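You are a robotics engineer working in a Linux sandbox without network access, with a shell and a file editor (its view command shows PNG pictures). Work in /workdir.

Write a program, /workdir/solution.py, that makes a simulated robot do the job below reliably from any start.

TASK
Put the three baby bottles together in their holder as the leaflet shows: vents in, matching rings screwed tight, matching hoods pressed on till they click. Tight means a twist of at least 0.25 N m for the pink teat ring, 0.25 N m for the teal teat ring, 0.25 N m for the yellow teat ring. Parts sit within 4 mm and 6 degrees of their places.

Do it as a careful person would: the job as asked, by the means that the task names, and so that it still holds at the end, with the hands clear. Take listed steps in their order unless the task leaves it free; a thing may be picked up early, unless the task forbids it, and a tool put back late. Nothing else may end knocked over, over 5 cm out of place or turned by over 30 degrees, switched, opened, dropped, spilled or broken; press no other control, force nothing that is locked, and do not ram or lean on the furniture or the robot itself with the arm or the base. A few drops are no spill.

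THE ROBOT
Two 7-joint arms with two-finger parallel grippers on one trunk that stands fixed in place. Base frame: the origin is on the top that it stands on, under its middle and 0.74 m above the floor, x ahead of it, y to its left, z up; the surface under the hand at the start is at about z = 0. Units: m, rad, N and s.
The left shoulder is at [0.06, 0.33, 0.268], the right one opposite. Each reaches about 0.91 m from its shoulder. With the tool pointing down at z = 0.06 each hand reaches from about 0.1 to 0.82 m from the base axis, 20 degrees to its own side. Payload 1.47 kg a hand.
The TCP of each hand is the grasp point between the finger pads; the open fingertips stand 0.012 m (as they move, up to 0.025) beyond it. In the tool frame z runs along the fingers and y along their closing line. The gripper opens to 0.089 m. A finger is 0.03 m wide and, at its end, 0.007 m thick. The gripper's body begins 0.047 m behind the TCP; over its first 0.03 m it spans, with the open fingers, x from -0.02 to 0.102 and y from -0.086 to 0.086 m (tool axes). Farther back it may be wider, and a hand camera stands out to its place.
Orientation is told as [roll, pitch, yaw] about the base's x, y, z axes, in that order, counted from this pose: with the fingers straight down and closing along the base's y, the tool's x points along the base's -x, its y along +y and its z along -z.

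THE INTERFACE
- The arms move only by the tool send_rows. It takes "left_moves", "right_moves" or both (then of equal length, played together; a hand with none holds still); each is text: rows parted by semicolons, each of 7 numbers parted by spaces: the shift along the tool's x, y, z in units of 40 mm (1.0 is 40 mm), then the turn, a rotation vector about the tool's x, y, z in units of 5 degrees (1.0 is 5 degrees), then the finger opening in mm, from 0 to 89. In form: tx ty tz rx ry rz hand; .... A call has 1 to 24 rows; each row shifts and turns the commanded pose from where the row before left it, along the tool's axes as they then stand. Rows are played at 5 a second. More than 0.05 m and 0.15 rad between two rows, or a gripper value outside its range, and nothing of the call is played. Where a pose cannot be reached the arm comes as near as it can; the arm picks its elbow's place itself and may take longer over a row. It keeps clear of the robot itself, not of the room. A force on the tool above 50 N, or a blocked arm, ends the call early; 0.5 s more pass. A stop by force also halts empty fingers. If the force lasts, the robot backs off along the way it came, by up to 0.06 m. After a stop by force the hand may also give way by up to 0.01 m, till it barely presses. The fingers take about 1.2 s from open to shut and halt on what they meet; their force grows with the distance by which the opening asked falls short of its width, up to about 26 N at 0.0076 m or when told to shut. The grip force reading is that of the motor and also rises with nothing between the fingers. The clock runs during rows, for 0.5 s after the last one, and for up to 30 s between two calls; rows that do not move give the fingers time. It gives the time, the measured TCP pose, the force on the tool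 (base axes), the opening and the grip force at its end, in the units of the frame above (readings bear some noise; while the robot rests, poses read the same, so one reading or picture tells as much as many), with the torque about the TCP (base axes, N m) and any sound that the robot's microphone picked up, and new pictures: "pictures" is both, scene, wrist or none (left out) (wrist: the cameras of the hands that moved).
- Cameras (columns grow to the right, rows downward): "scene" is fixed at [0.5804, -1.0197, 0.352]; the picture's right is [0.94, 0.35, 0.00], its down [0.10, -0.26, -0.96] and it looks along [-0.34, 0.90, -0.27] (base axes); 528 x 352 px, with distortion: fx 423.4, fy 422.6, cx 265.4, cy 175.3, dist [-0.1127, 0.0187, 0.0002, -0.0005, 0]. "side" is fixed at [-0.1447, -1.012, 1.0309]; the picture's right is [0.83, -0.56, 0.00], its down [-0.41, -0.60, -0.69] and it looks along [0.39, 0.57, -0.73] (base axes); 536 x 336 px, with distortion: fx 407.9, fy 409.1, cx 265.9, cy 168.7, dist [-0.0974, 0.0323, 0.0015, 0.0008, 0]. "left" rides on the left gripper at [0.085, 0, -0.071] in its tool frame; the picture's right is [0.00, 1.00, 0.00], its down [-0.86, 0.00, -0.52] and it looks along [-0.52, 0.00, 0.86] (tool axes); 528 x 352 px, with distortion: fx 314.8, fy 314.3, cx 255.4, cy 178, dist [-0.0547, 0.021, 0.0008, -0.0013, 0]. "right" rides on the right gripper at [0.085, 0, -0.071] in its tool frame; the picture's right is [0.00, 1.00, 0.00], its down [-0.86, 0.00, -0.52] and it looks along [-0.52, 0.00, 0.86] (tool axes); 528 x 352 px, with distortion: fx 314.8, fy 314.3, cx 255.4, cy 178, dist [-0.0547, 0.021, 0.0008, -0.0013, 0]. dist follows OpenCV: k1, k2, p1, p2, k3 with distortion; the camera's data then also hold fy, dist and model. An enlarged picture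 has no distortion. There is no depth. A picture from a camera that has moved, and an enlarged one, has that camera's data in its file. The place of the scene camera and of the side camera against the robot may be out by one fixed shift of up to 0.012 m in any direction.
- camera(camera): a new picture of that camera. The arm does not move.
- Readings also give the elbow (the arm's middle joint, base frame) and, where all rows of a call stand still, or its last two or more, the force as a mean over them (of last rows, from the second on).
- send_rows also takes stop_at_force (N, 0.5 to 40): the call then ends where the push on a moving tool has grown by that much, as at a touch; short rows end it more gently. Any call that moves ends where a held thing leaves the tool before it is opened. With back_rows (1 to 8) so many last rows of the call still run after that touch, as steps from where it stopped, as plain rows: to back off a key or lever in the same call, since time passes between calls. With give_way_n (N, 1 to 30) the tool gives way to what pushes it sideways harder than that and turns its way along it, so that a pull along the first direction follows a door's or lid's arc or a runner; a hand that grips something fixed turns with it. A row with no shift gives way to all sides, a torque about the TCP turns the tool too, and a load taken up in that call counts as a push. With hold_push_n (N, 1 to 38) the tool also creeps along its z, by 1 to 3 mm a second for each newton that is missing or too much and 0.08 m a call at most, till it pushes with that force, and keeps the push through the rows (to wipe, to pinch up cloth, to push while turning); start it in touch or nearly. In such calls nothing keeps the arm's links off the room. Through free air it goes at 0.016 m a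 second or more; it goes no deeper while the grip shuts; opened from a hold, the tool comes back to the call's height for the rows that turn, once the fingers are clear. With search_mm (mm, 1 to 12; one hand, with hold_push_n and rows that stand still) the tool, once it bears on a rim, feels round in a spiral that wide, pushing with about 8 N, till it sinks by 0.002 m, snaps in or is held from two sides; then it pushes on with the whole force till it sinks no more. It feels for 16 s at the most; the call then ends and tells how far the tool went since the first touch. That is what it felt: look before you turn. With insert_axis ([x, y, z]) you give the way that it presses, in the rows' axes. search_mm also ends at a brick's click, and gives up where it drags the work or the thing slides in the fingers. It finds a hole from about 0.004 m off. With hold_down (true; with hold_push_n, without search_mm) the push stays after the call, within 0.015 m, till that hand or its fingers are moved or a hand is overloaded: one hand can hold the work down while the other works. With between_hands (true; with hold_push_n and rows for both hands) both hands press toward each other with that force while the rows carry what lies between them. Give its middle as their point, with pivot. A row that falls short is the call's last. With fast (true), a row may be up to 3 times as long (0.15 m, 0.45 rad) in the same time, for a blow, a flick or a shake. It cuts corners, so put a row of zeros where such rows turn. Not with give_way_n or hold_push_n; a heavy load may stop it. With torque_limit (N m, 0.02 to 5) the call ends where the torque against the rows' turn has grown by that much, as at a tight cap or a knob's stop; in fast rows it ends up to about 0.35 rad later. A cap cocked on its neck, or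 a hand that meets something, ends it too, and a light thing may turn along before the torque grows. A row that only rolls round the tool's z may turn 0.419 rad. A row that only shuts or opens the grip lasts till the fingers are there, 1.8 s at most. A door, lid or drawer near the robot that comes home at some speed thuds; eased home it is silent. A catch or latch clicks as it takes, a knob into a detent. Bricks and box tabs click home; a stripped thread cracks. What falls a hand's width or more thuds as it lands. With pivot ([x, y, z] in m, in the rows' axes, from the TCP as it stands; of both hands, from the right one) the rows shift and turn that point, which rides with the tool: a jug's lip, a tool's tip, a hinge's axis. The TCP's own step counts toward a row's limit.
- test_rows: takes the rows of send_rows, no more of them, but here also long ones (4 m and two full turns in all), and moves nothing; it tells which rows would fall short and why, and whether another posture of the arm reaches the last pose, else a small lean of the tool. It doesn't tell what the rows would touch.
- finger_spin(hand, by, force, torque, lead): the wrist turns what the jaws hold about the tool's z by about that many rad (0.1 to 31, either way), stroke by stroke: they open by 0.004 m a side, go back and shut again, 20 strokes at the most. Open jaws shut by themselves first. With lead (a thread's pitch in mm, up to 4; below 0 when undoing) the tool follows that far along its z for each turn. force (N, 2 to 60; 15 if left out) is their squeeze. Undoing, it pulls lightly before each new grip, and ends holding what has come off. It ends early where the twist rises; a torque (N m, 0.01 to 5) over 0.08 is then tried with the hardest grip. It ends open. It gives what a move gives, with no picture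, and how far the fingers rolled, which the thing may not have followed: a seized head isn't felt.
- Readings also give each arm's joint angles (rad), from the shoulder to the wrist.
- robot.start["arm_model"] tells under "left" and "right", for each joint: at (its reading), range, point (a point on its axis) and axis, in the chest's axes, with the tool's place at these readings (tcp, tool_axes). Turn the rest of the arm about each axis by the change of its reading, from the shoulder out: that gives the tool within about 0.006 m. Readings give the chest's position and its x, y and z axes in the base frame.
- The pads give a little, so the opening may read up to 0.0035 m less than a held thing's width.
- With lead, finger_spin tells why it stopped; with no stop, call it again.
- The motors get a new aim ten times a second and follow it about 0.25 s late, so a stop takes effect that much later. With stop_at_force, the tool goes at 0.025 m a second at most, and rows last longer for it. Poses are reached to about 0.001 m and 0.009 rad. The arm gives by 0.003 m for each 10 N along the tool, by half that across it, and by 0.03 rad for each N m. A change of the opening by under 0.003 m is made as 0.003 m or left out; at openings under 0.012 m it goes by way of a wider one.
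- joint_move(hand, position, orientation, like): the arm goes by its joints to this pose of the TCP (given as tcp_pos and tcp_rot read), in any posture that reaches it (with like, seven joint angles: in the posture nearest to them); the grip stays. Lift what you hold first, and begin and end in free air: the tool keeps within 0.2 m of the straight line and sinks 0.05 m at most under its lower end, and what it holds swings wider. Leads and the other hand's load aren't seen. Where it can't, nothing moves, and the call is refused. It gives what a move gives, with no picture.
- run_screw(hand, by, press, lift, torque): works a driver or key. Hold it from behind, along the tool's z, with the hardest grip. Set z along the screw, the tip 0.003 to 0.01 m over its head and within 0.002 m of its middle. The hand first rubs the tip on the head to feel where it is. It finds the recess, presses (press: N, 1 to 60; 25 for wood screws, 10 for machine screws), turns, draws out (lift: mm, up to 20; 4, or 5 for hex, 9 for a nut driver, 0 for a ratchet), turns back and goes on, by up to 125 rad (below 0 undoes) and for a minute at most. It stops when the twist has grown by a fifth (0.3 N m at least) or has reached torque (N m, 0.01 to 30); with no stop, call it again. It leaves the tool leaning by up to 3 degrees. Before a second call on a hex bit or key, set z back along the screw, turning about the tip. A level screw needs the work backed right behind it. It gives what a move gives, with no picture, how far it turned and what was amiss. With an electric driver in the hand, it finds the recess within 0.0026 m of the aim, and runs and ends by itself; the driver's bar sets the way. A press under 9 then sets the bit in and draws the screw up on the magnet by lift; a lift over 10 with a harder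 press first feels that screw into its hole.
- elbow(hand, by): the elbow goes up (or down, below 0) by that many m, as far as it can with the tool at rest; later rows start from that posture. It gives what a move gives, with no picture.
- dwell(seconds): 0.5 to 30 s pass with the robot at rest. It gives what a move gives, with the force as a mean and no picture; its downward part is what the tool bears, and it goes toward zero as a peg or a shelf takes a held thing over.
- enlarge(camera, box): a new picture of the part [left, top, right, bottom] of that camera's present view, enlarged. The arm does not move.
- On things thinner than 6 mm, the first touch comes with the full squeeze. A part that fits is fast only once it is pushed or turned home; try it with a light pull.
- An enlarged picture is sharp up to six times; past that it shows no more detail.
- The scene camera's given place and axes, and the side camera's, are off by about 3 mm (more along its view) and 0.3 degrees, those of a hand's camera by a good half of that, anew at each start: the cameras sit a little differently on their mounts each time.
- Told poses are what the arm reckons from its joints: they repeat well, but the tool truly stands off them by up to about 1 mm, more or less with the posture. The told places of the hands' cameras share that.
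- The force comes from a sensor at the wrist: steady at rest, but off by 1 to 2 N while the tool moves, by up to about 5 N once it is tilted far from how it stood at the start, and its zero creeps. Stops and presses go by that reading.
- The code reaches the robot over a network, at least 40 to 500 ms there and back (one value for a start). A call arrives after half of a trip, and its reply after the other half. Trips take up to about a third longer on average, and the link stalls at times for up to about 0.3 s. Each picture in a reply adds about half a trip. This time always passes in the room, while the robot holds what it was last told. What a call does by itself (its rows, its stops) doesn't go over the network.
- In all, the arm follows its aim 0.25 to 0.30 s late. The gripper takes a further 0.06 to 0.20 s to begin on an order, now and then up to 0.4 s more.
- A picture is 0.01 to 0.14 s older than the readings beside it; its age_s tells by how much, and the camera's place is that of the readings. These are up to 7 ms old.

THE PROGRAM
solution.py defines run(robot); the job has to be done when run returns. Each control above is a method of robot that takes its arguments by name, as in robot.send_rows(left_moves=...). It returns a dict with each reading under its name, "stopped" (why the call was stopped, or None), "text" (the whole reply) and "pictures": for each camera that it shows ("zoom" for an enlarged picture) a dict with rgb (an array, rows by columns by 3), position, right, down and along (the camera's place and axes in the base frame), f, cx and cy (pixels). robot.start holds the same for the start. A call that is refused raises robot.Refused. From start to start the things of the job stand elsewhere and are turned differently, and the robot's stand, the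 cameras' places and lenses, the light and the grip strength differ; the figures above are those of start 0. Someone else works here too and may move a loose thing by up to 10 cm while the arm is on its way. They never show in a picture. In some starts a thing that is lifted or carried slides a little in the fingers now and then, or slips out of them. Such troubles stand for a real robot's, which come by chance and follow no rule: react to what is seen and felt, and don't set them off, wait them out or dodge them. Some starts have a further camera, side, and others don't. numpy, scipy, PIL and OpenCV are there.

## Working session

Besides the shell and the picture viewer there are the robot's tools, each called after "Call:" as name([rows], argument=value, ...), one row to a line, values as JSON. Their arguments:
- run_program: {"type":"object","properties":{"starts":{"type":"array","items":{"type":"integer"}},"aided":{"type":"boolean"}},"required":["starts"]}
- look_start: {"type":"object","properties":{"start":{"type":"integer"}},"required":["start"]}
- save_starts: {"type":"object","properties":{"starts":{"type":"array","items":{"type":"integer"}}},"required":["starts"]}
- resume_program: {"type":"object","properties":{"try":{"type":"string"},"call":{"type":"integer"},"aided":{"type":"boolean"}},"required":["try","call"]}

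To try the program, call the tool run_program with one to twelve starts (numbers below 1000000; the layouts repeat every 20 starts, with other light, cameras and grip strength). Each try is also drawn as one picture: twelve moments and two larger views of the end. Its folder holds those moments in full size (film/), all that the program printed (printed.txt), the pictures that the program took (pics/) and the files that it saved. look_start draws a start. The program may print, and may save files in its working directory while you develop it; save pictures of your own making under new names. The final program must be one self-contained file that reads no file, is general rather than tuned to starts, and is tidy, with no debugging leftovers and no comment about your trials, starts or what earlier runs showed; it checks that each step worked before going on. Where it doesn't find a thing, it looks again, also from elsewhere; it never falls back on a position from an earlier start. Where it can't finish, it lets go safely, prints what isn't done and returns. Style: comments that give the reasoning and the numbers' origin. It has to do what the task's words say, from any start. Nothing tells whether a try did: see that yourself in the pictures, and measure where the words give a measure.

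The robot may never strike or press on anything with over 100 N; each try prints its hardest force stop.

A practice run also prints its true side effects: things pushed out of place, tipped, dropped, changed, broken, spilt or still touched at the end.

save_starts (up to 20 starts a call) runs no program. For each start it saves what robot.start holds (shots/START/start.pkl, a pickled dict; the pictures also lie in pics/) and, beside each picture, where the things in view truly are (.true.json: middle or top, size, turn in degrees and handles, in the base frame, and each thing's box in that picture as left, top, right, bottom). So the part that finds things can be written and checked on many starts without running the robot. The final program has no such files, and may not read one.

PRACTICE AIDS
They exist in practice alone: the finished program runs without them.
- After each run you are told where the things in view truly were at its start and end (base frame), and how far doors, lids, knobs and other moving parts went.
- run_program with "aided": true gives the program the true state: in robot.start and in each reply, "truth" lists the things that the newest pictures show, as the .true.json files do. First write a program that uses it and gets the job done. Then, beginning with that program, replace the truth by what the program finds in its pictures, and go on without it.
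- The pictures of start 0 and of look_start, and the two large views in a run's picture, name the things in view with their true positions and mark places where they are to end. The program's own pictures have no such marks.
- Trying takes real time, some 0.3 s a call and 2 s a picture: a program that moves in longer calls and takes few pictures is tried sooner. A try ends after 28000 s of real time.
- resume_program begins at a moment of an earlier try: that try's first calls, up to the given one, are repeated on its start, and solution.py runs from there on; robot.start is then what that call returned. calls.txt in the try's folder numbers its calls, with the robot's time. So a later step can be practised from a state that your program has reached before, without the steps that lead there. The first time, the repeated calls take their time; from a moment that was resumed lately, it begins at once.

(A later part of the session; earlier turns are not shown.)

```bash
cd /workdir; cat src/50_motion.py
```

```text
# ----------------------------------------------------------------------------- moving


class Trouble(Exception):
    """A step did not work; whoever catches this looks again and tries anew."""


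class Mast(Fixture):
    """The clamp and pole between the arms, triangulated from pictures, and ample room for the head
    on top of the pole. Its x is the base's -y."""
    BOXES = [((0, 0, 0.04), (0.052, 0.052, 0.05), 0), ((0, -0.028, 0.10), (0.03, 0.105, 0.025), 0),
             ((0, -0.095, 0.46), (0.02, 0.02, 0.38), 0.253), ((0, -0.13, 0.98), (0.11, 0.20, 0.24), 0)]


class Unseen(Fixture):
    """Until the leaflet is found, the far side of the table counts as taken up to above its height."""
    BOXES = [((0.85, 0, 0), (0.27, 1, 0.29), 0), ((0.85, 0, 0), (0.37, 1, 0.19), 0)]


class Scene:
    """What is believed to be where."""

    def __init__(self):
        self.parts = [Part(shape, "blue" if shape is VENT else colour) for shape in SHAPES for colour in COLOURS]
        self.stacks = {colour: [] for colour in COLOURS}  # the parts in each well, from the bottom up
        self.holder = self.stand = self.leaflet = None
        self.mast = Mast(yaw=-np.pi / 2)

    def things(self):
        return [part for part in self.parts if part.seen] + [f for f in (self.holder, self.stand, self.leaflet) if f]

    def loose(self):
        return [part for part in self.parts if not any(part in stack for stack in self.stacks.values())]

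    def seat(self, part, colour):
        """The part as it would sit next in a well."""
        stack = self.stacks[colour]
        below = stack[-1].base if stack else self.holder.well(colour)
        return part.copy([below[0], below[1], part.shape.seat], UP)

    def fits(self, part, colour):
        """Does a part come next in a well?"""
        return part.colour in (colour, "blue") and SHAPES.index(part.shape) == len(self.stacks[colour])

    def under(self, colour):
        return [self.holder, *self.stacks[colour]]

    def distance(self, points, skip=()):
        """From each point to the nearest thing, up to 0.15 m; the table itself is not counted."""
        far_side = self.leaflet.wall_distance(points) if self.leaflet else Unseen().distance(points)
        out = np.minimum(np.minimum(self.mast.distance(points), far_side), 0.15)
        low = points[..., 2] < 0.36
        for thing in self.things():
            if thing not in skip:
                out[low] = np.minimum(out[low], thing.distance(points[low]))
        return out


def sphere_gaps(a, ra, b, rb):
    """Least gap between two sets of spheres, for each of the leading index's cases."""
    a, b = a.astype(np.float32), b.astype(np.float32)
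    square = (a * a).sum(-1)[..., None] + (b * b).sum(-1)[..., None, :] - 2 * a @ np.swapaxes(b, -1, -2)
    return (np.sqrt(np.maximum(square, 0)) - (ra[:, None] + rb).astype(np.float32)).min((-1, -2))


class Mover:
    """The robot's two arms: where they are, what they hold, and how to move them safely."""

    THING_GAP, ROBOT_GAP = 0.025, 0.025  # kept on the way from one place to the next
    TRAVEL_HEIGHT = 0.14  # above any loose part, even one that someone has moved meanwhile

    def __init__(self, robot, scene):
        self.robot, self.scene, self.state = robot, scene, robot.start
        chest = np.array(robot.start["chest position"])
        self.arms = {h: Arm(robot.start["arm_model"][h], chest) for h in HANDS}
        self.aim = {h: self.pose(h) for h in HANDS}  # the commanded pose, which rows start from
        self.asked = {h: self.opening(h) for h in HANDS}  # the commanded opening
        self.load = {h: None for h in HANDS}  # the part in the hand, placed in the tool's frame
        self.heard = ""  # the sounds so far
        self.random = np.random.default_rng(0)

    # --- readings

    def pose(self, hand):
        R = Rotation.from_euler("xyz", self.state[hand + "_tcp_rot"]).as_matrix() @ TOOL_DOWN
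        return np.array(self.state[hand + "_tcp_pos"]), R

    def joints(self, hand):
        return np.array(self.state[hand + "_joint angles"])

    def opening(self, hand):
        return self.state[hand + "_opening"]

    def force(self, hand):
        return np.array(self.state[hand + "_wrist_force"])

    def call(self, name, **arguments):
        self.state = getattr(self.robot, name)(**arguments)
        self.heard += str(self.state.get("heard") or "")

    # --- clearances

    def tool_spheres(self, hand):
        spheres = hand_spheres(self.opening(hand))
        return np.vstack([spheres, self.load[hand].spheres()]) if self.load[hand] else spheres

    def body(self, hand, q=None):
        """The spheres of an arm as it stands, or in a posture."""
        centres, radii = self.arms[hand].spheres(self.joints(hand) if q is None else q, self.tool_spheres(hand))
        return centres[0], radii

    def robot_gap(self, hand, centres, radii, beside=None):
        """Least gap to the arm's own earlier links and to the other arm (or the spheres given for it)."""
        link = np.append(self.arms[hand].link, np.full(len(radii) - len(ARM_SPHERES), 8))
        gap = sphere_gaps(centres, radii, *(beside or self.body(other(hand))))
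        # The spheres are some 5 mm fatter than the links, which shows where the arm folds up.
        for late, early in ((link >= 5, link <= 2), (link == 8, (link == 3) | (link == 4))):
            gap = np.minimum(gap, 0.012 + sphere_gaps(centres[:, late], radii[late], centres[:, early], radii[early]))
        return gap

    def gaps(self, hand, q, spheres, skip=(), beside=None):
        """For each posture: least gap to the things, to the table and to the robot."""
        centres, radii = self.arms[hand].spheres(q, spheres)
        moving = np.append(self.arms[hand].link >= 2, np.ones(len(spheres), bool))
        things = (self.scene.distance(centres[:, moving], skip) - radii[moving]).min(1)
        table = (centres[:, moving, 2] - radii[moving]).min(1)
        return things, table, self.robot_gap(hand, centres, radii, beside)

    def slack(self, hand, q):
        """By how much each posture is clear enough for travelling."""
        things, table, robot = self.gaps(hand, q, self.tool_spheres(hand))
        return np.minimum.reduce([things - self.THING_GAP, (table - self.TRAVEL_HEIGHT) / 3, robot - self.ROBOT_GAP])

    # --- travelling by the joints

    def route(self, hand, goal):
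        """Postures that lead to the goal in straight joint moves (a two-tree random search), or None."""
        start = self.joints(hand)
        at_ends = self.slack(hand, np.array([start, goal]))

        def between(a, b):
            return a + (b - a) * np.linspace(0, 1, int(np.abs(b - a).max() / 0.04) + 2)[:, None]

        def fine(q):
            # An end may itself be tight; the demand then grows with the distance from it.
            allowed = [s - 0.003 + 0.02 * np.abs(q - e).max(1) for s, e in zip(at_ends, (start, goal))]
            return self.slack(hand, q) >= np.minimum(0, np.minimum(*allowed))

        def grow(tree, towards):
            near = int(np.argmin(norm((np.array([q for q, _ in tree]) - towards) * JOINT_WEIGHTS)))
            line = between(tree[near][0], towards)
            good = fine(line)
            steps = len(line) - 1 if good.all() else np.argmin(good) - 3
            if steps > 0:
                tree.append((line[steps], near))
            return good.all()

        def branch(tree):
            path, i = [], len(tree) - 1
            while i is not None:
                path.append(tree[i][0])
                i = tree[i][1]
            return path

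        trees = [(start, None)], [(goal, None)]
        joined = grow(trees[0], goal)
        for attempt in range(500):
            if joined:
                break
            a, b = trees[attempt % 2], trees[1 - attempt % 2]
            # The tight spots are at the ends, so half of the samples lie round one of them.
            sample = start + (goal - start) * np.clip(self.random.uniform(-0.5, 1.5, 1 + 6 * (attempt % 3 == 0)), 0, 1)
            sample += self.random.normal(size=7) * [1, 1, 0.4, 1, 0.6, 1, 1] * min(0.25 + attempt / 150, 0.8)
            sample[1] -= 0.3  # leaning back draws the hand in and up
            limits = self.arms[hand].limits
            grow(a, np.clip(sample, limits[:, 0] + 0.2, limits[:, 1] - 0.15))
            joined = grow(b, a[-1][0])
        if not joined:
            return None
        path = branch(trees[0])[::-1] + branch(trees[1])[1:] if len(trees[1]) > 1 else branch(trees[0])[::-1]
        if norm(path[-1] - goal) > 1e-9:
            path.append(goal)
        short = [0]
        while short[-1] < len(path) - 1:
            short.append(next(j for j in range(len(path) - 1, short[-1], -1)
                              if j == short[-1] + 1 or fine(between(path[short[-1]], path[j])).all()))
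        return [path[i] for i in short]

    def legs(self, hand, a, b, bow):
        """Split a joint move till each leg is one that joint_move takes directly: the tool within
        bow of its chord (0.2 m are allowed) and 0.035 m under its lower end (0.05 m are allowed)."""
        p = self.arms[hand].pose(a + (b - a) * np.linspace(0, 1, 11)[:, None])[0]
        chord = p[0] + (p[-1] - p[0]) * np.linspace(0, 1, 11)[:, None]
        if norm(p - chord).max() < bow and p[:, 2].min() > min(p[0, 2], p[-1, 2]) - 0.035:
            return [b]
        return self.legs(hand, a, (a + b) / 2, bow) + self.legs(hand, (a + b) / 2, b, bow)

    def travel(self, hand, goal):
        """Go to a posture along a checked route; False if there is none. Where the robot refuses a
        leg or takes another posture than the one asked, a new route is sought from there."""
        for attempt in range(4):
            path = self.route(hand, goal)
            if path is None:
                return False
            legs = [q for a, b in zip(path, path[1:]) for q in self.legs(hand, a, b, 0.15 / (1 + 2 * attempt))]
            if all(self.leg(hand, q) for q in legs):
                return True
        return False

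    def leg(self, hand, q):
        p, R = self.arms[hand].pose(q)
        try:
            self.call("joint_move", hand=hand, position=p.tolist(), like=q.tolist(),
                      orientation=Rotation.from_matrix(R @ TOOL_DOWN).as_euler("xyz").tolist())
        except self.robot.Refused:
            return False
        self.aim[hand] = self.pose(hand) if self.state["stopped"] else (p, R)
        if self.state["stopped"]:
            raise Trouble(f"the {hand} arm was stopped: {self.state['stopped']}")
        return np.abs(self.joints(hand) - q).max() < 0.5

    def parked(self, hand):
        """Out to the side, with the tool down."""
        arm = self.arms[hand]
        return np.array([arm.side * arm.axes[0, 2] * 1.35, -0.35, 0, 2.05, 0, 1.44, np.clip(self.joints(hand)[6], -2.5, 2.5)])

    def park(self, hand):
        return np.abs(self.joints(hand) - self.parked(hand)).max() < 0.2 or self.travel(hand, self.parked(hand))

    def use(self, hand):
        """Get the other arm out of this one's way, this one giving way first if it has to."""
        if not (self.park(other(hand)) or (self.park(hand) and self.park(other(hand)))):
            raise Trouble(f"no clear way for the {other(hand)} arm")

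    # --- moving by rows

    def trace(self, hand, poses, **options):
        """Lead the tool through poses, one a row. Gives why the call stopped, or None."""
        for first in range(0, len(poses), 24):
            chain, lines = [self.aim[hand]] + poses[first:first + 24], []
            for (p0, R0), (p, R) in zip(chain, chain[1:]):
                numbers = [*((p - p0) @ R0 / 0.04), *(np.degrees(turn_between(R0, R)) / 5), self.asked[hand] * 1000]
                lines.append(" ".join(f"{n:.5f}" for n in numbers))
            self.call("send_rows", **{hand + "_moves": ";".join(lines)}, **options)
            # After a stop or a held push, the robot's aim is about where the tool is.
            self.aim[hand] = self.pose(hand) if self.state["stopped"] or "hold_push_n" in options else chain[-1]
            if self.state["stopped"]:
                return self.state["stopped"]

    def rows(self, hand, p=None, R=None, step=0.025, least=1, **options):
        """Move the tool straight to (p, R), by step or 0.1 rad a row at the most."""
        p0, R0 = self.aim[hand]
        shift, spin = np.zeros(3) if p is None else p - p0, np.zeros(3) if R is None else turn_between(R0, R)
        count = int(max(least, np.ceil(norm(shift) / step), np.ceil(norm(spin) / 0.1)))
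        return self.trace(hand, [(p0 + shift * k, R0 @ turn(spin * k)) for k in np.arange(1, count + 1) / count], **options)

    def slide(self, hand, p, R=None, **options):
        """A straight move that has to get there. Rows that the robot can't follow end short silently."""
        R = self.aim[hand][1] if R is None else R
        for _ in range(3):  # after a stop the aim is known only to a few mm, which a second go makes up
            stopped = self.rows(hand, p, R, **options)
            now, axes = self.pose(hand)
            if not stopped and norm(now - p) < 0.0015 and norm(turn_between(axes, R)) < 0.02:
                return
            self.aim[hand] = now, axes
            if stopped or norm(now - p) > 0.02:
                break
        if stopped or norm(now - p) > 0.003 or norm(turn_between(axes, R)) > 0.05:
            raise Trouble(f"the {hand} hand did not get there: {stopped or 'out of reach'}")

    def grip(self, hand, opening):
        self.asked[hand] = min(opening, FULLY_OPEN)
        self.rows(hand)

    def press(self, hand, newtons, free, deepest):
        """Push down with a force, free being the reading in the air, but not below the TCP height
        deepest. The arm gives 0.3 mm a newton; 1.5 mm a row keeps the push from overshooting."""
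        for _ in range(5):
            short = newtons - (self.force(hand)[2] - free)
            if abs(short) < 1.5 or (short > 0 and self.pose(hand)[0][2] < deepest):
                break
            self.rows(hand, self.aim[hand][0] - UP * np.clip(short * 0.0003, -0.012, 0.004), step=0.0015)


JOINT_WEIGHTS = np.array([1.5, 1.5, 1.0, 1.0, 0.6, 0.6, 0.35])  # how much of the arm each joint swings
```

```bash
cd /workdir; cat src/60_eyes.py
```

```text
# ----------------------------------------------------------------------------- looking


class Eyes:
    """Keeps the scene up to date with the hand cameras, which see best and can be taken anywhere."""

    # For the left arm: the camera's place, and the bearing and slant of its view in degrees.
    # With their mirror images, these views show the table from both sides, past the arms' feet.
    SURVEY = [((0.22, 0.50, 0.50), 0, 20), ((0.42, 0.52, 0.48), 180, 28), ((0.48, 0.33, 0.50), -90, 15),
              ((0.42, 0.14, 0.48), 180, 28), ((0.20, 0.12, 0.50), 0, 22)]
    NOOKS = [(0.0, 0.55), (0.0, 0.15), (0.55, 0.3), (0.55, 0.65), (0.25, 0.72), (0.45, 0.05), (-0.08, 0.33)]

    def __init__(self, mover):
        self.mover, self.scene = mover, mover.scene
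        self.mounts = {hand: np.zeros(6) for hand in HANDS}
        self.calibrated = False

    # --- taking views

    def view(self, hand, depth=2.0):
        """A picture, with the robot blanked out as far as it is nearer than depth. A part in the
        hand is measured, and then blanked out too."""
        mover, (p, R) = self.mover, self.mover.pose(hand)
        view = View(mover.robot.camera(camera=hand)["pictures"][hand], p, R, self.mounts[hand])
        pad, tip = mover.opening(hand) / 2 - 0.001, finger_reach(mover.opening(hand)) + 0.0015
        for side in (-1, 1):
            finger = [(x, side * (pad + out), tip - back) for x in (-0.0165, 0.0165)
                      for out, back in ((0, 0), (0.01, 0), (0, 0.07), (0.02, 0.04), (0.04, 0.07))]
            fill(view.labels, view.project(p + finger @ R.T), UNKNOWN)
        if mover.load[hand]:
            view.labels[view.mask(self.measure_load(view, mover.load[hand], p, R))] = UNKNOWN
        for arm in HANDS:
            centres, radii = mover.body(arm)
            near = norm(centres - view.position) - radii < depth
            if arm == hand:
                near[len(ARM_SPHERES) - 4:] = False  # its own wrist is behind the camera
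            view.hide(centres[near], radii[near])
        self.set_backdrop(view)
        return view

    def set_backdrop(self, view):
        for thing in filter(None, (self.scene.mast, self.scene.leaflet)):
            view.backdrop |= view.mask(thing)

    @staticmethod
    def measure_load(view, hold, p, R):
        """Where the part now sits in the fingers. Mostly it has stayed put; only if its outline is
        not there is it sought further off, and swung about the pads."""
        best = hold.carried(p, R, slide=0.001)
        grip = best.at(hold.z)
        fit([view], [best], reaches=(0.003, 0.002, 0.0015))
        most = edge_support([view], best) + 0.15
        for swing in (0, 0.25, -0.25, 0.55, -0.55) if most < 0.8 else ():
            part = hold.carried(p, R)
            part.move(np.zeros(3), R[:, 1] * swing)
            part.move(grip - part.at(hold.z))
            fit([view], [part], reaches=(0.012, 0.008, 0.006, 0.004, 0.003, 0.002, 0.0015))
            if edge_support([view], part) > most:
                best, most = part, edge_support([view], part)
        hold.base, hold.axis = (best.base - p) @ R, best.axis @ R
        return best

    def look_from(self, hand, places, alongs, rolls=(0, 0.3, -0.3, 0.6, -0.6)):
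        """Take a camera to the handiest of these places. Gives a list of one view, or of none."""
        mover, rolls = self.mover, np.array(rolls)
        mover.use(hand)
        poses = [camera_poses(place, along, rolls) for place, along in zip(places, alongs)]
        q, index = mover.arms[hand].solve(*(np.concatenate(column) for column in zip(*poses)), swivels=(0, 0.6, -0.6))
        cost = norm((q - mover.joints(hand)) * JOINT_WEIGHTS) + np.abs(q[:, 2]) + 3 * np.abs(rolls[index % len(rolls)])
        clear = mover.slack(hand, q) >= 0 if len(q) else []
        return [self.view(hand)] if any(mover.travel(hand, q[i]) for i in [i for i in np.argsort(cost) if clear[i]][:3]) else []

    def look_at(self, point, bearings, slants=(0.5, 0.25), distances=(0.38,)):
        """One view of a point along one of the bearings, if either camera can get it."""
        things = [thing for thing in self.scene.things() if thing.distance(point[None])[0] > 0.003]
        for slant, hand in itertools.product(slants, HANDS[::1 if point[1] > 0 else -1]):
            alongs = [heading(bearing) * np.sin(slant) - UP * np.cos(slant) for bearing in bearings]
            sights = [(point - along * far, along) for along in alongs for far in distances
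                      if not hidden(point[None], point - along * far, things)[0]]
            views = self.look_from(hand, *zip(*sights), rolls=(0, 0.5, -0.5, 1.2, -1.2, np.pi)) if sights else []
            if views:
                return views
        return []

    def look_round(self, point):
        """Views of a point from three sides."""
        first = self.mover.random.uniform(0, 2.1)
        return [view for k in range(3) for view in self.look_at(point, first + 2.1 * k + np.array([0, 0.5, -0.5]))]

    # --- the whole table

    def survey(self):
        """Look the table over, and bring the scene into line with what shows."""
        scene, mover, views = self.scene, self.mover, []
        for hand in sorted(HANDS, key=lambda hand: -norm(mover.joints(hand) - mover.parked(hand))):
            side = mover.arms[hand].side
            for place, bearing, slant in self.SURVEY:
                along = heading(side * np.radians(bearing)) * np.sin(np.radians(slant)) - UP * np.cos(np.radians(slant))
                views += self.look_from(hand, [np.array(place) * [1, side, 1]], [along])
        self.find_fixtures(views)
        self.check_parts(views)
        find_parts(views, self.missing(), scene.things())
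        if not self.calibrated:
            fit(views, [thing for thing in scene.things() if thing is not scene.leaflet], scene.things(),
                reaches=(0.008, 0.006, 0.005, 0.004, 0.003, 0.003), calibrate=True)
            self.calibrated = True
        if scene.holder.order is None:
            self.read_holder(views)
        self.search(views)

    def find_fixtures(self, views):
        scene = self.scene
        scene.leaflet = find_fixture(views, Leaflet) or scene.leaflet
        for view in views:
            self.set_backdrop(view)
        others = [thing for thing in scene.things() if thing not in (scene.holder, scene.stand)]
        if scene.holder:
            self.follow_holder(views)
        else:
            scene.holder = find_fixture(views, Holder, others)
        if not scene.holder:
            for y in (0.2, -0.2):
                views += self.look_round(np.array([0.25, y, 0.0]))
            scene.holder = find_fixture(views, Holder, others)
        if not scene.holder:
            raise Trouble("the holder is not to be seen")
        scene.stand = find_fixture(views, Stand, others + [scene.holder]) or scene.stand

    def follow_holder(self, views):
        """Fit the holder anew, or find it if it has been moved; what is in it goes along."""
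        scene, holder = self.scene, self.scene.holder
        before, others = Holder(holder.base, holder.yaw), [thing for thing in scene.things() if thing is not holder]
        fit(views, [holder], others)
        if edge_support(views, holder, others) < 0.5:
            found = find_fixture(views, Holder, [thing for thing in others if isinstance(thing, Fixture)]) or before
            holder.base, holder.yaw = found.base, before.yaw + wrap(2 * (found.yaw - before.yaw)) / 2
        if norm(holder.base - before.base) + 0.1 * abs(holder.yaw - before.yaw) > 0.003:
            for part in itertools.chain(*scene.stacks.values()):
                part.base = holder.to_world((part.base - before.base) @ before.axes)

    def check_parts(self, views):
        """Forget the places of the parts that are no longer there."""
        for part in self.scene.loose():
            part.seen = part.seen and self.shows(views, part)
        for stack in self.scene.stacks.values():
            while stack and self.stack_shows(views, stack) is False:
                part = stack.pop()
                part.seen = part.fast = False

    def find_in_wells(self, views):
        """A missing part may be in its seat, where little of it shows."""
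        scene = self.scene
        for part, colour in itertools.product(scene.loose(), COLOURS):
            if not part.seen and scene.fits(part, colour):
                seat = scene.seat(part, colour)
                if self.stack_shows(views, scene.stacks[colour] + [seat], least=0.5):
                    part.put(seat)
                    scene.stacks[colour].append(part)

    def shows(self, views, part, within=0.03):
        """Fit a part where it is believed to be. Is it there?"""
        others, fitted = [thing for thing in self.scene.things() if thing is not part], part.copy()
        fitted.resting = part.resting
        fit(views, [fitted], others)
        amount, sure = evidence(views, fitted)
        there = amount > 0.15 and sure > 0.5 and edge_support(views, fitted, others) > 0.3
        if there and norm(fitted.middle - part.middle) < within:
            part.put(fitted)
            return True
        return False

    def stack_shows(self, views, stack, least=0.3):
        """The same for the parts in a well, which has 2 mm of play. The one on top has to show its
        outline; None if too little of that is in sight to tell."""
        others, fitted = [thing for thing in self.scene.things() if thing not in stack], [part.copy() for part in stack]
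        fit(views, fitted, others, reaches=(0.007, 0.004, 0.003, 0.002), together=True)
        counts = [edge_counts(views, part, others + fitted) for part in fitted]
        near, looked = counts[-1] if counts[-1][1] >= 20 else np.sum(counts, 0)
        if looked < 20:
            return None
        if near < least * looked or norm(fitted[0].base - stack[0].base) > 0.006:
            return False
        for part in stack:
            part.base[:2] = fitted[0].base[:2]
        return counts[-1][1] >= 20 or None

    def missing(self):
        held = [hold.part for hold in self.mover.load.values() if hold]
        return [part for part in self.scene.parts if not part.seen and part not in held]

    def search(self, views):
        """Find the parts whose places are unknown: in the views at hand, then from round where they
        were last, then in the nooks that those views show badly."""
        last = [part.middle * [1, 1, 0] for part in self.missing() if part.base.any()]
        nooks = [np.array([x, side * y, 0.0]) for side in (1, -1) for x, y in self.NOOKS]
        for spots in ([], last, nooks):
            if self.missing():
                for spot in spots:
                    views += self.look_round(spot) if spots is last else self.look_at(spot, np.arange(8) * np.pi / 4)
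                self.find_in_wells(views)
                find_parts(views, self.missing(), self.scene.things())
                find_parts(views, self.missing(), self.scene.things(), resting=False)

    def read_holder(self, views):
        """The labels are on one of the holder's long sides; look at either till they can be read."""
        holder = self.scene.holder
        for aside, side in itertools.product((0, 0.5, -0.5), (1, -1)):
            holder.order = read_labels(views, holder)
            if holder.order:
                return
            bearings = holder.yaw - side * np.pi / 2 + aside + np.array([0, 0.25, -0.25])
            views += self.look_at(holder.to_world([0, side * 0.042, 0.016]), bearings, (0.7, 0.5, 0.35), (0.36, 0.3, 0.44))
        raise Trouble("the holder's labels can't be read")

    # --- close by

    def close_view(self, hand, point):
        p, R = self.mover.pose(hand)
        return self.view(hand, depth=norm(point - p - R @ CAMERA_AT) + 0.02)

    def well_shows(self, view, colour):
        """Is a well's stack where it is believed to be, or else the holder? None if neither is in sight."""
        scene, holder = self.scene, self.scene.holder
        shown = self.stack_shows([view], scene.stacks[colour]) if scene.stacks[colour] else None
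        if shown is not None:
            return shown
        fitted, others = Holder(holder.base, holder.yaw), [thing for thing in scene.things() if thing is not holder]
        fit([view], [fitted], others, reaches=(0.007, 0.004, 0.003))
        near, looked = edge_counts([view], fitted, others)
        if looked < 30:
            return None
        if near < 0.4 * looked or norm(fitted.base - holder.base) > 0.008:
            return False
        holder.base, holder.yaw = fitted.base, fitted.yaw
        return True

    def check_round(self, view, point):
        """Make sure that nothing within the hand's sweep of a point has come or gone."""
        things = self.scene.things()
        gone = [part for part in self.scene.loose() if part.seen and norm((part.middle - point)[:2]) < 0.15
                and np.subtract(*view.votes(part)) < -0.3]
        come = [centre for paint in PAINT.values() for area, centre in strays(view, paint, things)
                if area > 6e-4 and norm((view.on_plane(centre, 0.03) - point)[:2]) < 0.15]
        if gone or come:
            raise Trouble("something has been moved")
```

```bash
cd /workdir; cat src/70_plans.py
```

```text
# ----------------------------------------------------------------------------- planning

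# A way to have the hand at a part. part: as it then stands; (p, R): the tool's pose there;
# q: the postures from there back to where the empty hand hovers, at the given opening;
# lift: the corners of the loaded hand's path, from p on; q_lifted: the posture at its end.
Way = namedtuple("Way", "cost hand hold part p R q opening lift q_lifted")

SPINS = np.radians(np.arange(0, 360, 15))
LEANS = np.radians([0, 180] + [sign * lean for lean in (15, 30, 40, 50, 60, 72, 87, 110, 135) for sign in (-1, 1)])


def way_back(p, R, opening):
    """The empty hand comes in along its own axis over the last 65 mm, which takes the fingertips
    past the tallest part. Gives where that begins, and where it hovers before, at travel height."""
    spheres, near = hand_spheres(opening), p - 0.065 * R[..., 2]
    slant = unit(UP - R[..., 2])
    lowest = near[..., 2] + (R[..., 2, :] @ spheres[:, :3].T - spheres[:, 3]).min(-1)
    rise = np.maximum((Mover.TRAVEL_HEIGHT - lowest) / np.maximum(slant[..., 2], 0.5), 0.03)
    return near, near + slant * rise[..., None]


def stations(corners):
    """Points along the lines between corners, closer at each line's start."""
    return np.stack([corners[0]] + [a + (b - a) * k for a, b in zip(corners, corners[1:]) for k in (0.15, 0.35, 0.6, 1)], -2)


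def arc(p, R, centre, angles):
    """Poses swung clockwise, as seen from above, about the upright through centre."""
    swing = turn(-UP * np.asarray(angles)[:, None])
    return centre + (swing @ (p - centre)[..., None, :, None])[..., 0], swing @ R[..., None, :, :]


class Planner:
    """Chooses hands, holds and postures for the scene as it stands. A cost of 1 is as bad as a
    tool that leans by 1 rad. The arm that is not being planned for is taken as parked.
    whim: a random cost of up to this much for each hold, so that a failed plan is not repeated."""

    def __init__(self, mover, whim=0.0):
        self.mover, self.scene, self.whim, self.known = mover, mover.scene, whim, {}

    def along(self, hand, q, p, R, spheres, skip, close):
        """Follow paths (p, R)[path, station] from postures q. Gives the postures and a cost at each
        station, infinite where it won't do. The things in close are those being worked on, whose
        places are known to a millimetre; the others get 2.5 mm at least, and 20 mm if they can."""
        mover, arm, shape = self.mover, self.mover.arms[hand], p.shape[:2]
        p, R = p.reshape(-1, 3), np.broadcast_to(R, shape + (3, 3)).reshape(-1, 3, 3)
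        q, good = arm.follow(p, R, np.repeat(q, shape[1], 0), steps=9)
        things, table, robot = mover.gaps(hand, q, spheres, [skip, *close], mover.body(other(hand), mover.parked(other(hand))))
        points = p[:, None] + spheres[:, :3] @ np.swapaxes(R, 1, 2)
        for thing in close:
            good &= (thing.distance(points) - spheres[:, 3]).min(1) > 0.001
        good &= (things > 0.0025) & (table > 0.002) & (robot > 0.01) & (arm.room(q) > 0)
        tight = np.clip(1 - np.array([things / 0.02, robot / 0.04, arm.room(q) / 0.3]), 0, 1)
        cost = np.where(good, [1.5, 1, 0.5] @ tight ** 2, np.inf).reshape(shape)
        q = q.reshape(shape + (7,))
        # Near a singular posture the joints race, and the robot would not follow as reckoned.
        cost[:, 1:] += np.where(np.abs(np.diff(q, axis=1)).max(2) > 0.6, np.inf, 0)
        return q, cost

    def ways(self, hand, hold, part, gape, under=(), lift=None):
        """The ways for a hand to come to a part with its fingers wider by gape, and if a lift is
        given, to go along that with the part; the best first."""
        opening, shut = hold.width + gape, hand_spheres(hold.width)
        # Round an upright part the spins are squared to the holder, whose wells leave little room.
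        p, R = hold.tool_poses(part, SPINS + self.scene.holder.yaw * (part.tilt < 0.1))
        points = p[:, None] + shut[:, :3] @ np.swapaxes(R, 1, 2)
        free = (np.minimum(self.scene.distance(points, [hold.part]), points[..., 2]) - shut[:, 3]).min(1) > 0.001
        q, index = self.mover.arms[hand].solve(p[free], R[free], (0, 0.7, -0.7), (1, -1)) if free.any() else ((), ())
        if not len(q):
            return []
        p, R = p[free][index], R[free][index]
        back, cost = self.along(hand, q, stations([p, *way_back(p, R, opening)]), R[:, None], hand_spheres(opening),
                                hold.part, [part, *under])
        cost, lifted = cost.max(1), q
        if lift is not None:
            path, more = self.along(hand, q, stations([p + step for step in lift]), R[:, None], shut, hold.part, under)
            cost, lifted = np.maximum(cost, more.max(1)), path[:, -1]
        # Best are an upright tool, level jaws, an upright elbow, a plain wrist and a short way there.
        cost += angle_between(R[..., 2], -UP) ** 2 + 2 * R[:, 2, 1] ** 2 + np.abs(q) @ [0, 0, 0.15, 0, 0.08, 0, 0.03]
        cost += 0.04 * norm((q - self.mover.joints(hand)) * JOINT_WEIGHTS) + 30 * (0.02 - gape)
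        cost += self.whim * self.mover.random.uniform()
        return [Way(cost[i], hand, hold, part, p[i], R[i], back[i], opening, lift, lifted[i])
                for i in np.argsort(cost) if cost[i] < np.inf]

    def gaps_along(self, part, path, skip):
        """A part's gaps to the other things as it is shifted along a path."""
        spheres, steps = part.spheres(), np.vstack([np.linspace(a, b, 30) for a, b in zip(path, path[1:])])
        return (self.scene.distance(spheres[:, :3] + steps[:, None], skip) - spheres[:, 3]).min(1)

    def lifts(self, part, skip):
        """Paths that take a part up to travel height: straight up, or else drawn out from under
        something first."""
        spheres = part.spheres()
        top = UP * max(part.shape.entry + 0.05, Mover.TRAVEL_HEIGHT - (spheres[:, 2] - spheres[:, 3]).min())
        straight, paths = [0 * UP, top], []
        for path in [straight] + [[0 * UP, 0.008 * UP, 0.008 * UP + out, top + out] for far in (0.03, 0.06, 0.1)
                                  for out in far * heading(SPINS[::2])]:
            gaps = self.gaps_along(part, path, skip)
            if gaps.min() > min(0.003, gaps[0] - 0.001):
                if path is straight:
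                    break
                paths.append((norm(path[2]) - 4 * min(gaps[-30:].min(), 0.012), path))
        return [path for _, path in sorted(paths, key=lambda pair: pair[0])[:5]] or [straight]

    def carrying(self, hand, hold, pose, under=()):
        """The ways to take a part up from a pose, which are also those to set it down there."""
        if under and hold.shape is VENT:
            pose = self.over_rim(hold, pose)
            if pose.base[2] > VENT.seat + 0.025:  # that would be dropping it
                return []
        found = []
        for lift, gape in itertools.product(self.lifts(pose, [hold.part, *under]), (0.02, 0.011)):
            if not found or (found[0].cost > 1.5 and gape < 0.02):
                found = sorted(found + self.ways(hand, hold, pose, gape, under, lift), key=lambda way: way.cost)
        return found

    @staticmethod
    def over_rim(hold, seat):
        """The fingers reach below a vent's flange, so it is let go where they clear the bottle's
        rim by 3 mm, and slides home by its weight."""
        pads = hand_spheres(hold.width)
        pads = pads[pads[:, 2] > -0.02]
        lowest = seat.base[2] + ((pads[:, :3] - hold.base) @ hold.axis - pads[:, 3]).min()
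        return seat.copy(seat.base + UP * max(BOTTLE.seat + BOTTLE.height + 0.003 - lowest, 0))

    def transfer(self, part, start, end, under=(), hold=Hold.by_waist):
        """Ways to pick a part up at start with a hold that also lets it be put at end, or None."""
        def options(hand, lean, pose, below):
            key = hand, hold, lean, part, pose
                self.known[key] = self.carrying(hand, hold(part, lean), pose, below)

        def blind(lean):  # a vent whose flange faces the camera hides its tube
            return 0.8 * (part.shape is VENT and 0.4 < lean < 1.2)

        def least_cost(lean):
            return (abs(lean) - start.tilt) ** 2 + (abs(lean) - end.tilt) ** 2 + blind(lean)

        best, cost = None, 7.0
        for lean, hand in itertools.product(sorted(LEANS, key=least_cost), HANDS):
            # Between them the two ends always cost some 0.4 more than their leaning does.
            if least_cost(lean) + 0.4 < cost and self.known.get((hand, hold, lean, part, end), True):
                picks = options(hand, lean, start, ())
                puts = picks and options(hand, lean, end, under)
                if puts and picks[0].cost + puts[0].cost + blind(lean) < cost:
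                    best, cost = picks, picks[0].cost + puts[0].cost + blind(lean)
        return best

    def table_poses(self, part):
        """Poses on free spots of the table that both arms reach; its usual way of resting first."""
        spots = np.array([(x, y, 0) for x in np.arange(0.14, 0.53, 0.025) for y in np.arange(-0.35, 0.36, 0.025)])
        room = self.scene.distance(spots + 0.02 * UP, [part])
        score, chosen = np.minimum(room, 0.11) - 0.12 * norm(spots - [0.33, 0, 0]) - (room < 0.05), []
        for i in np.argsort(-score):
            if score[i] > -0.5 and len(chosen) < 5 and all(norm(spots[i] - spot) > 0.1 for spot in chosen):
                chosen.append(spots[i])
        for tilt, spot in itertools.product(part.shape.rests[:1 if part.shape is VENT else 2], chosen):
            for towards in SPINS[::4] if tilt else [0]:
                pose = part.rested(tilt, towards, spot)
                if (self.scene.distance(pose.spheres()[:, :3], [part]) - pose.spheres()[:, 3]).min() > 0.015:
                    yield pose

    def direct(self, part, seat, under):
        return self.transfer(part, part, seat, under)

    def detour(self, part, seat, under, hold=Hold.by_waist):
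        """Ways to pick a part up and lay it on the table so that it can be taken to its seat."""
        for pose in self.table_poses(part):
            picks = self.transfer(part, part, pose, hold=hold)
            if picks and self.transfer(part, pose, seat, under):
                return picks

    def detour_by_tube(self, part, seat, under):
        return part.shape is VENT and self.detour(part, seat, under, Hold.by_tube)

    def laying(self, hand, hold, seat=None, under=()):
        """Ways to lay a held part on the table; if possible so that it can be taken to its seat."""
        first = None
        for pose in self.table_poses(hold.part):
            puts = self.carrying(hand, hold, pose)
            if puts and (seat is None or self.transfer(hold.part, pose, seat, under)):
                return puts
            first = first or puts
        return first

    def pushing(self, part, seat, under):
        """Ways to slide a part that lies against something out along its length, with the shut
        fingertips behind one end (or on a vent's cone), 12 mm above its axis."""
        ends = (1, 0.045 if part.shape is VENT else -0.024), (-1, part.shape.height + 0.024)
        for far, (sense, z) in itertools.product((0.05, 0.08, 0.11), ends if abs(part.axis[2]) < 0.6 else ()):
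            shift = sense * far * unit(part.axis * [1, 1, 0])
            if (self.gaps_along(part, [0 * UP, shift], [part]).min() > -0.008
                    and self.transfer(part, part.copy(part.base + shift), seat, under)):
                stroke = shift * (1 + 0.01 / far)  # the fingers start 10 mm short of it
                ways = [way for hand in HANDS for lean in np.radians([-110, -87, -72, 72, 87, 110])
                        for way in self.ways(hand, Hold(part, lean, z, 0, finger_reach(0.012) + 0.012, 0.012), part, 0,
                                             lift=[0 * UP, stroke, shift + 0.01 * UP, shift + 0.12 * UP])]
                if ways:
                    return sorted(ways, key=lambda way: way.cost)

    def pressing(self, stack):
        """Ways to bring the shut fingertips 5 mm over a hood's flat top; if the tool has to lean,
        their lower corner goes over the middle."""
        hood = stack[-1]
        holds = [Hold(hood, lean, HOOD.height, -0.012 * np.sign(lean), finger_reach(0.012) + 0.005, 0.012)
                 for lean in np.radians([0, -15, 15, -30, 30])]
        return sorted((way for hand in HANDS for hold in holds for way in self.ways(hand, hold, hood, 0, stack[:-1])),
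                      key=lambda way: way.cost)

    def steadying(self, hand, stack):
        """Ways to hold a bottle from the side, midway between the holder and the ring. The camera
        goes underneath, to be out of the other hand's way; it lets the tool lean by 60 degrees."""
        found = {}
        for lean in np.radians([-60, -48, -36]):
            ways = self.ways(hand, Hold(stack[0], lean, 0.058, 0, 0.010, BOTTLE.waist[1]), stack[0], 0.012, stack[1:])
            for way in ways:  # for each spin, the best with the elbow leaning either way
                found.setdefault((lean, *way.p.round(5), round(way.q[0, 2] / 0.7)), way)
        return sorted(found.values(), key=lambda way: way.cost - 0.8 * angle_between(way.R[:, 2], -UP) ** 2)[:30]

    def screwing(self, stack):
        """A bottle spins in its well, so it takes both hands. Gives plans, the best first: (cost,
        the way of the hand that turns the ring, its stroke in rad, the way of the steadying hand)."""
        ring, plans, angles = stack[-1], [], np.arange(0, 2.1, 0.25)
        steadying = {hand: self.steadying(other(hand), stack) for hand in HANDS}
        for lean, hand in itertools.product(np.radians([0, -15, 15, -30, 30]), HANDS):
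            hold = Hold.by_waist(ring, lean)
            ways = self.ways(hand, hold, ring, 0.012, stack[:-1])[:50] if steadying[hand] else []
            if not ways or (lean and len(plans) > 3):
                continue
            spheres = hand_spheres(ways[0].opening)
            p, R, back = (np.array([getattr(way, name) for way in ways]) for name in ("p", "R", "q"))
            stroke, cost = self.along(hand, back[:, 0], *arc(p, R, ring.base, angles), spheres, ring, stack[:-1])
            centres, radii = self.padded(hand, np.concatenate([stroke, back], 1), spheres)
            for steady in steadying[hand]:
                theirs, their_radii = self.padded(steady.hand, steady.q, hand_spheres(steady.opening))
                gaps = sphere_gaps(centres, radii, theirs[0], their_radii)
                # The turning hand waits at its hover while the other comes in.
                waiting = sphere_gaps(centres[:, -1:], radii, theirs, their_radii).min(1)
                clear = (gaps[:, :len(angles)] > 0.002) & (cost < np.inf)
                length = angles[np.maximum(np.cumprod(clear, 1).sum(1) - 1, 0)]
                length *= (gaps[:, len(angles):].min(1) > 0.002) & (waiting > 0.005)
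                total = [way.cost + steady.cost for way in ways] + 1.5 / np.maximum(length, 1e-3)
                best = np.argmin(total)
                if length[best] > 0:
                    plans.append((total[best], ways[best], length[best], steady))
        return sorted(plans, key=lambda plan: plan[0])

    def padded(self, hand, q, spheres):
        """An arm's spheres, those of its links 8 mm fatter: the robot places its elbow itself."""
        centres, radii = self.mover.arms[hand].spheres(q.reshape(-1, 7), spheres)
        return centres.reshape(q.shape[:-1] + (-1, 3)), radii + 0.008 * (np.arange(len(radii)) < len(ARM_SPHERES))
```

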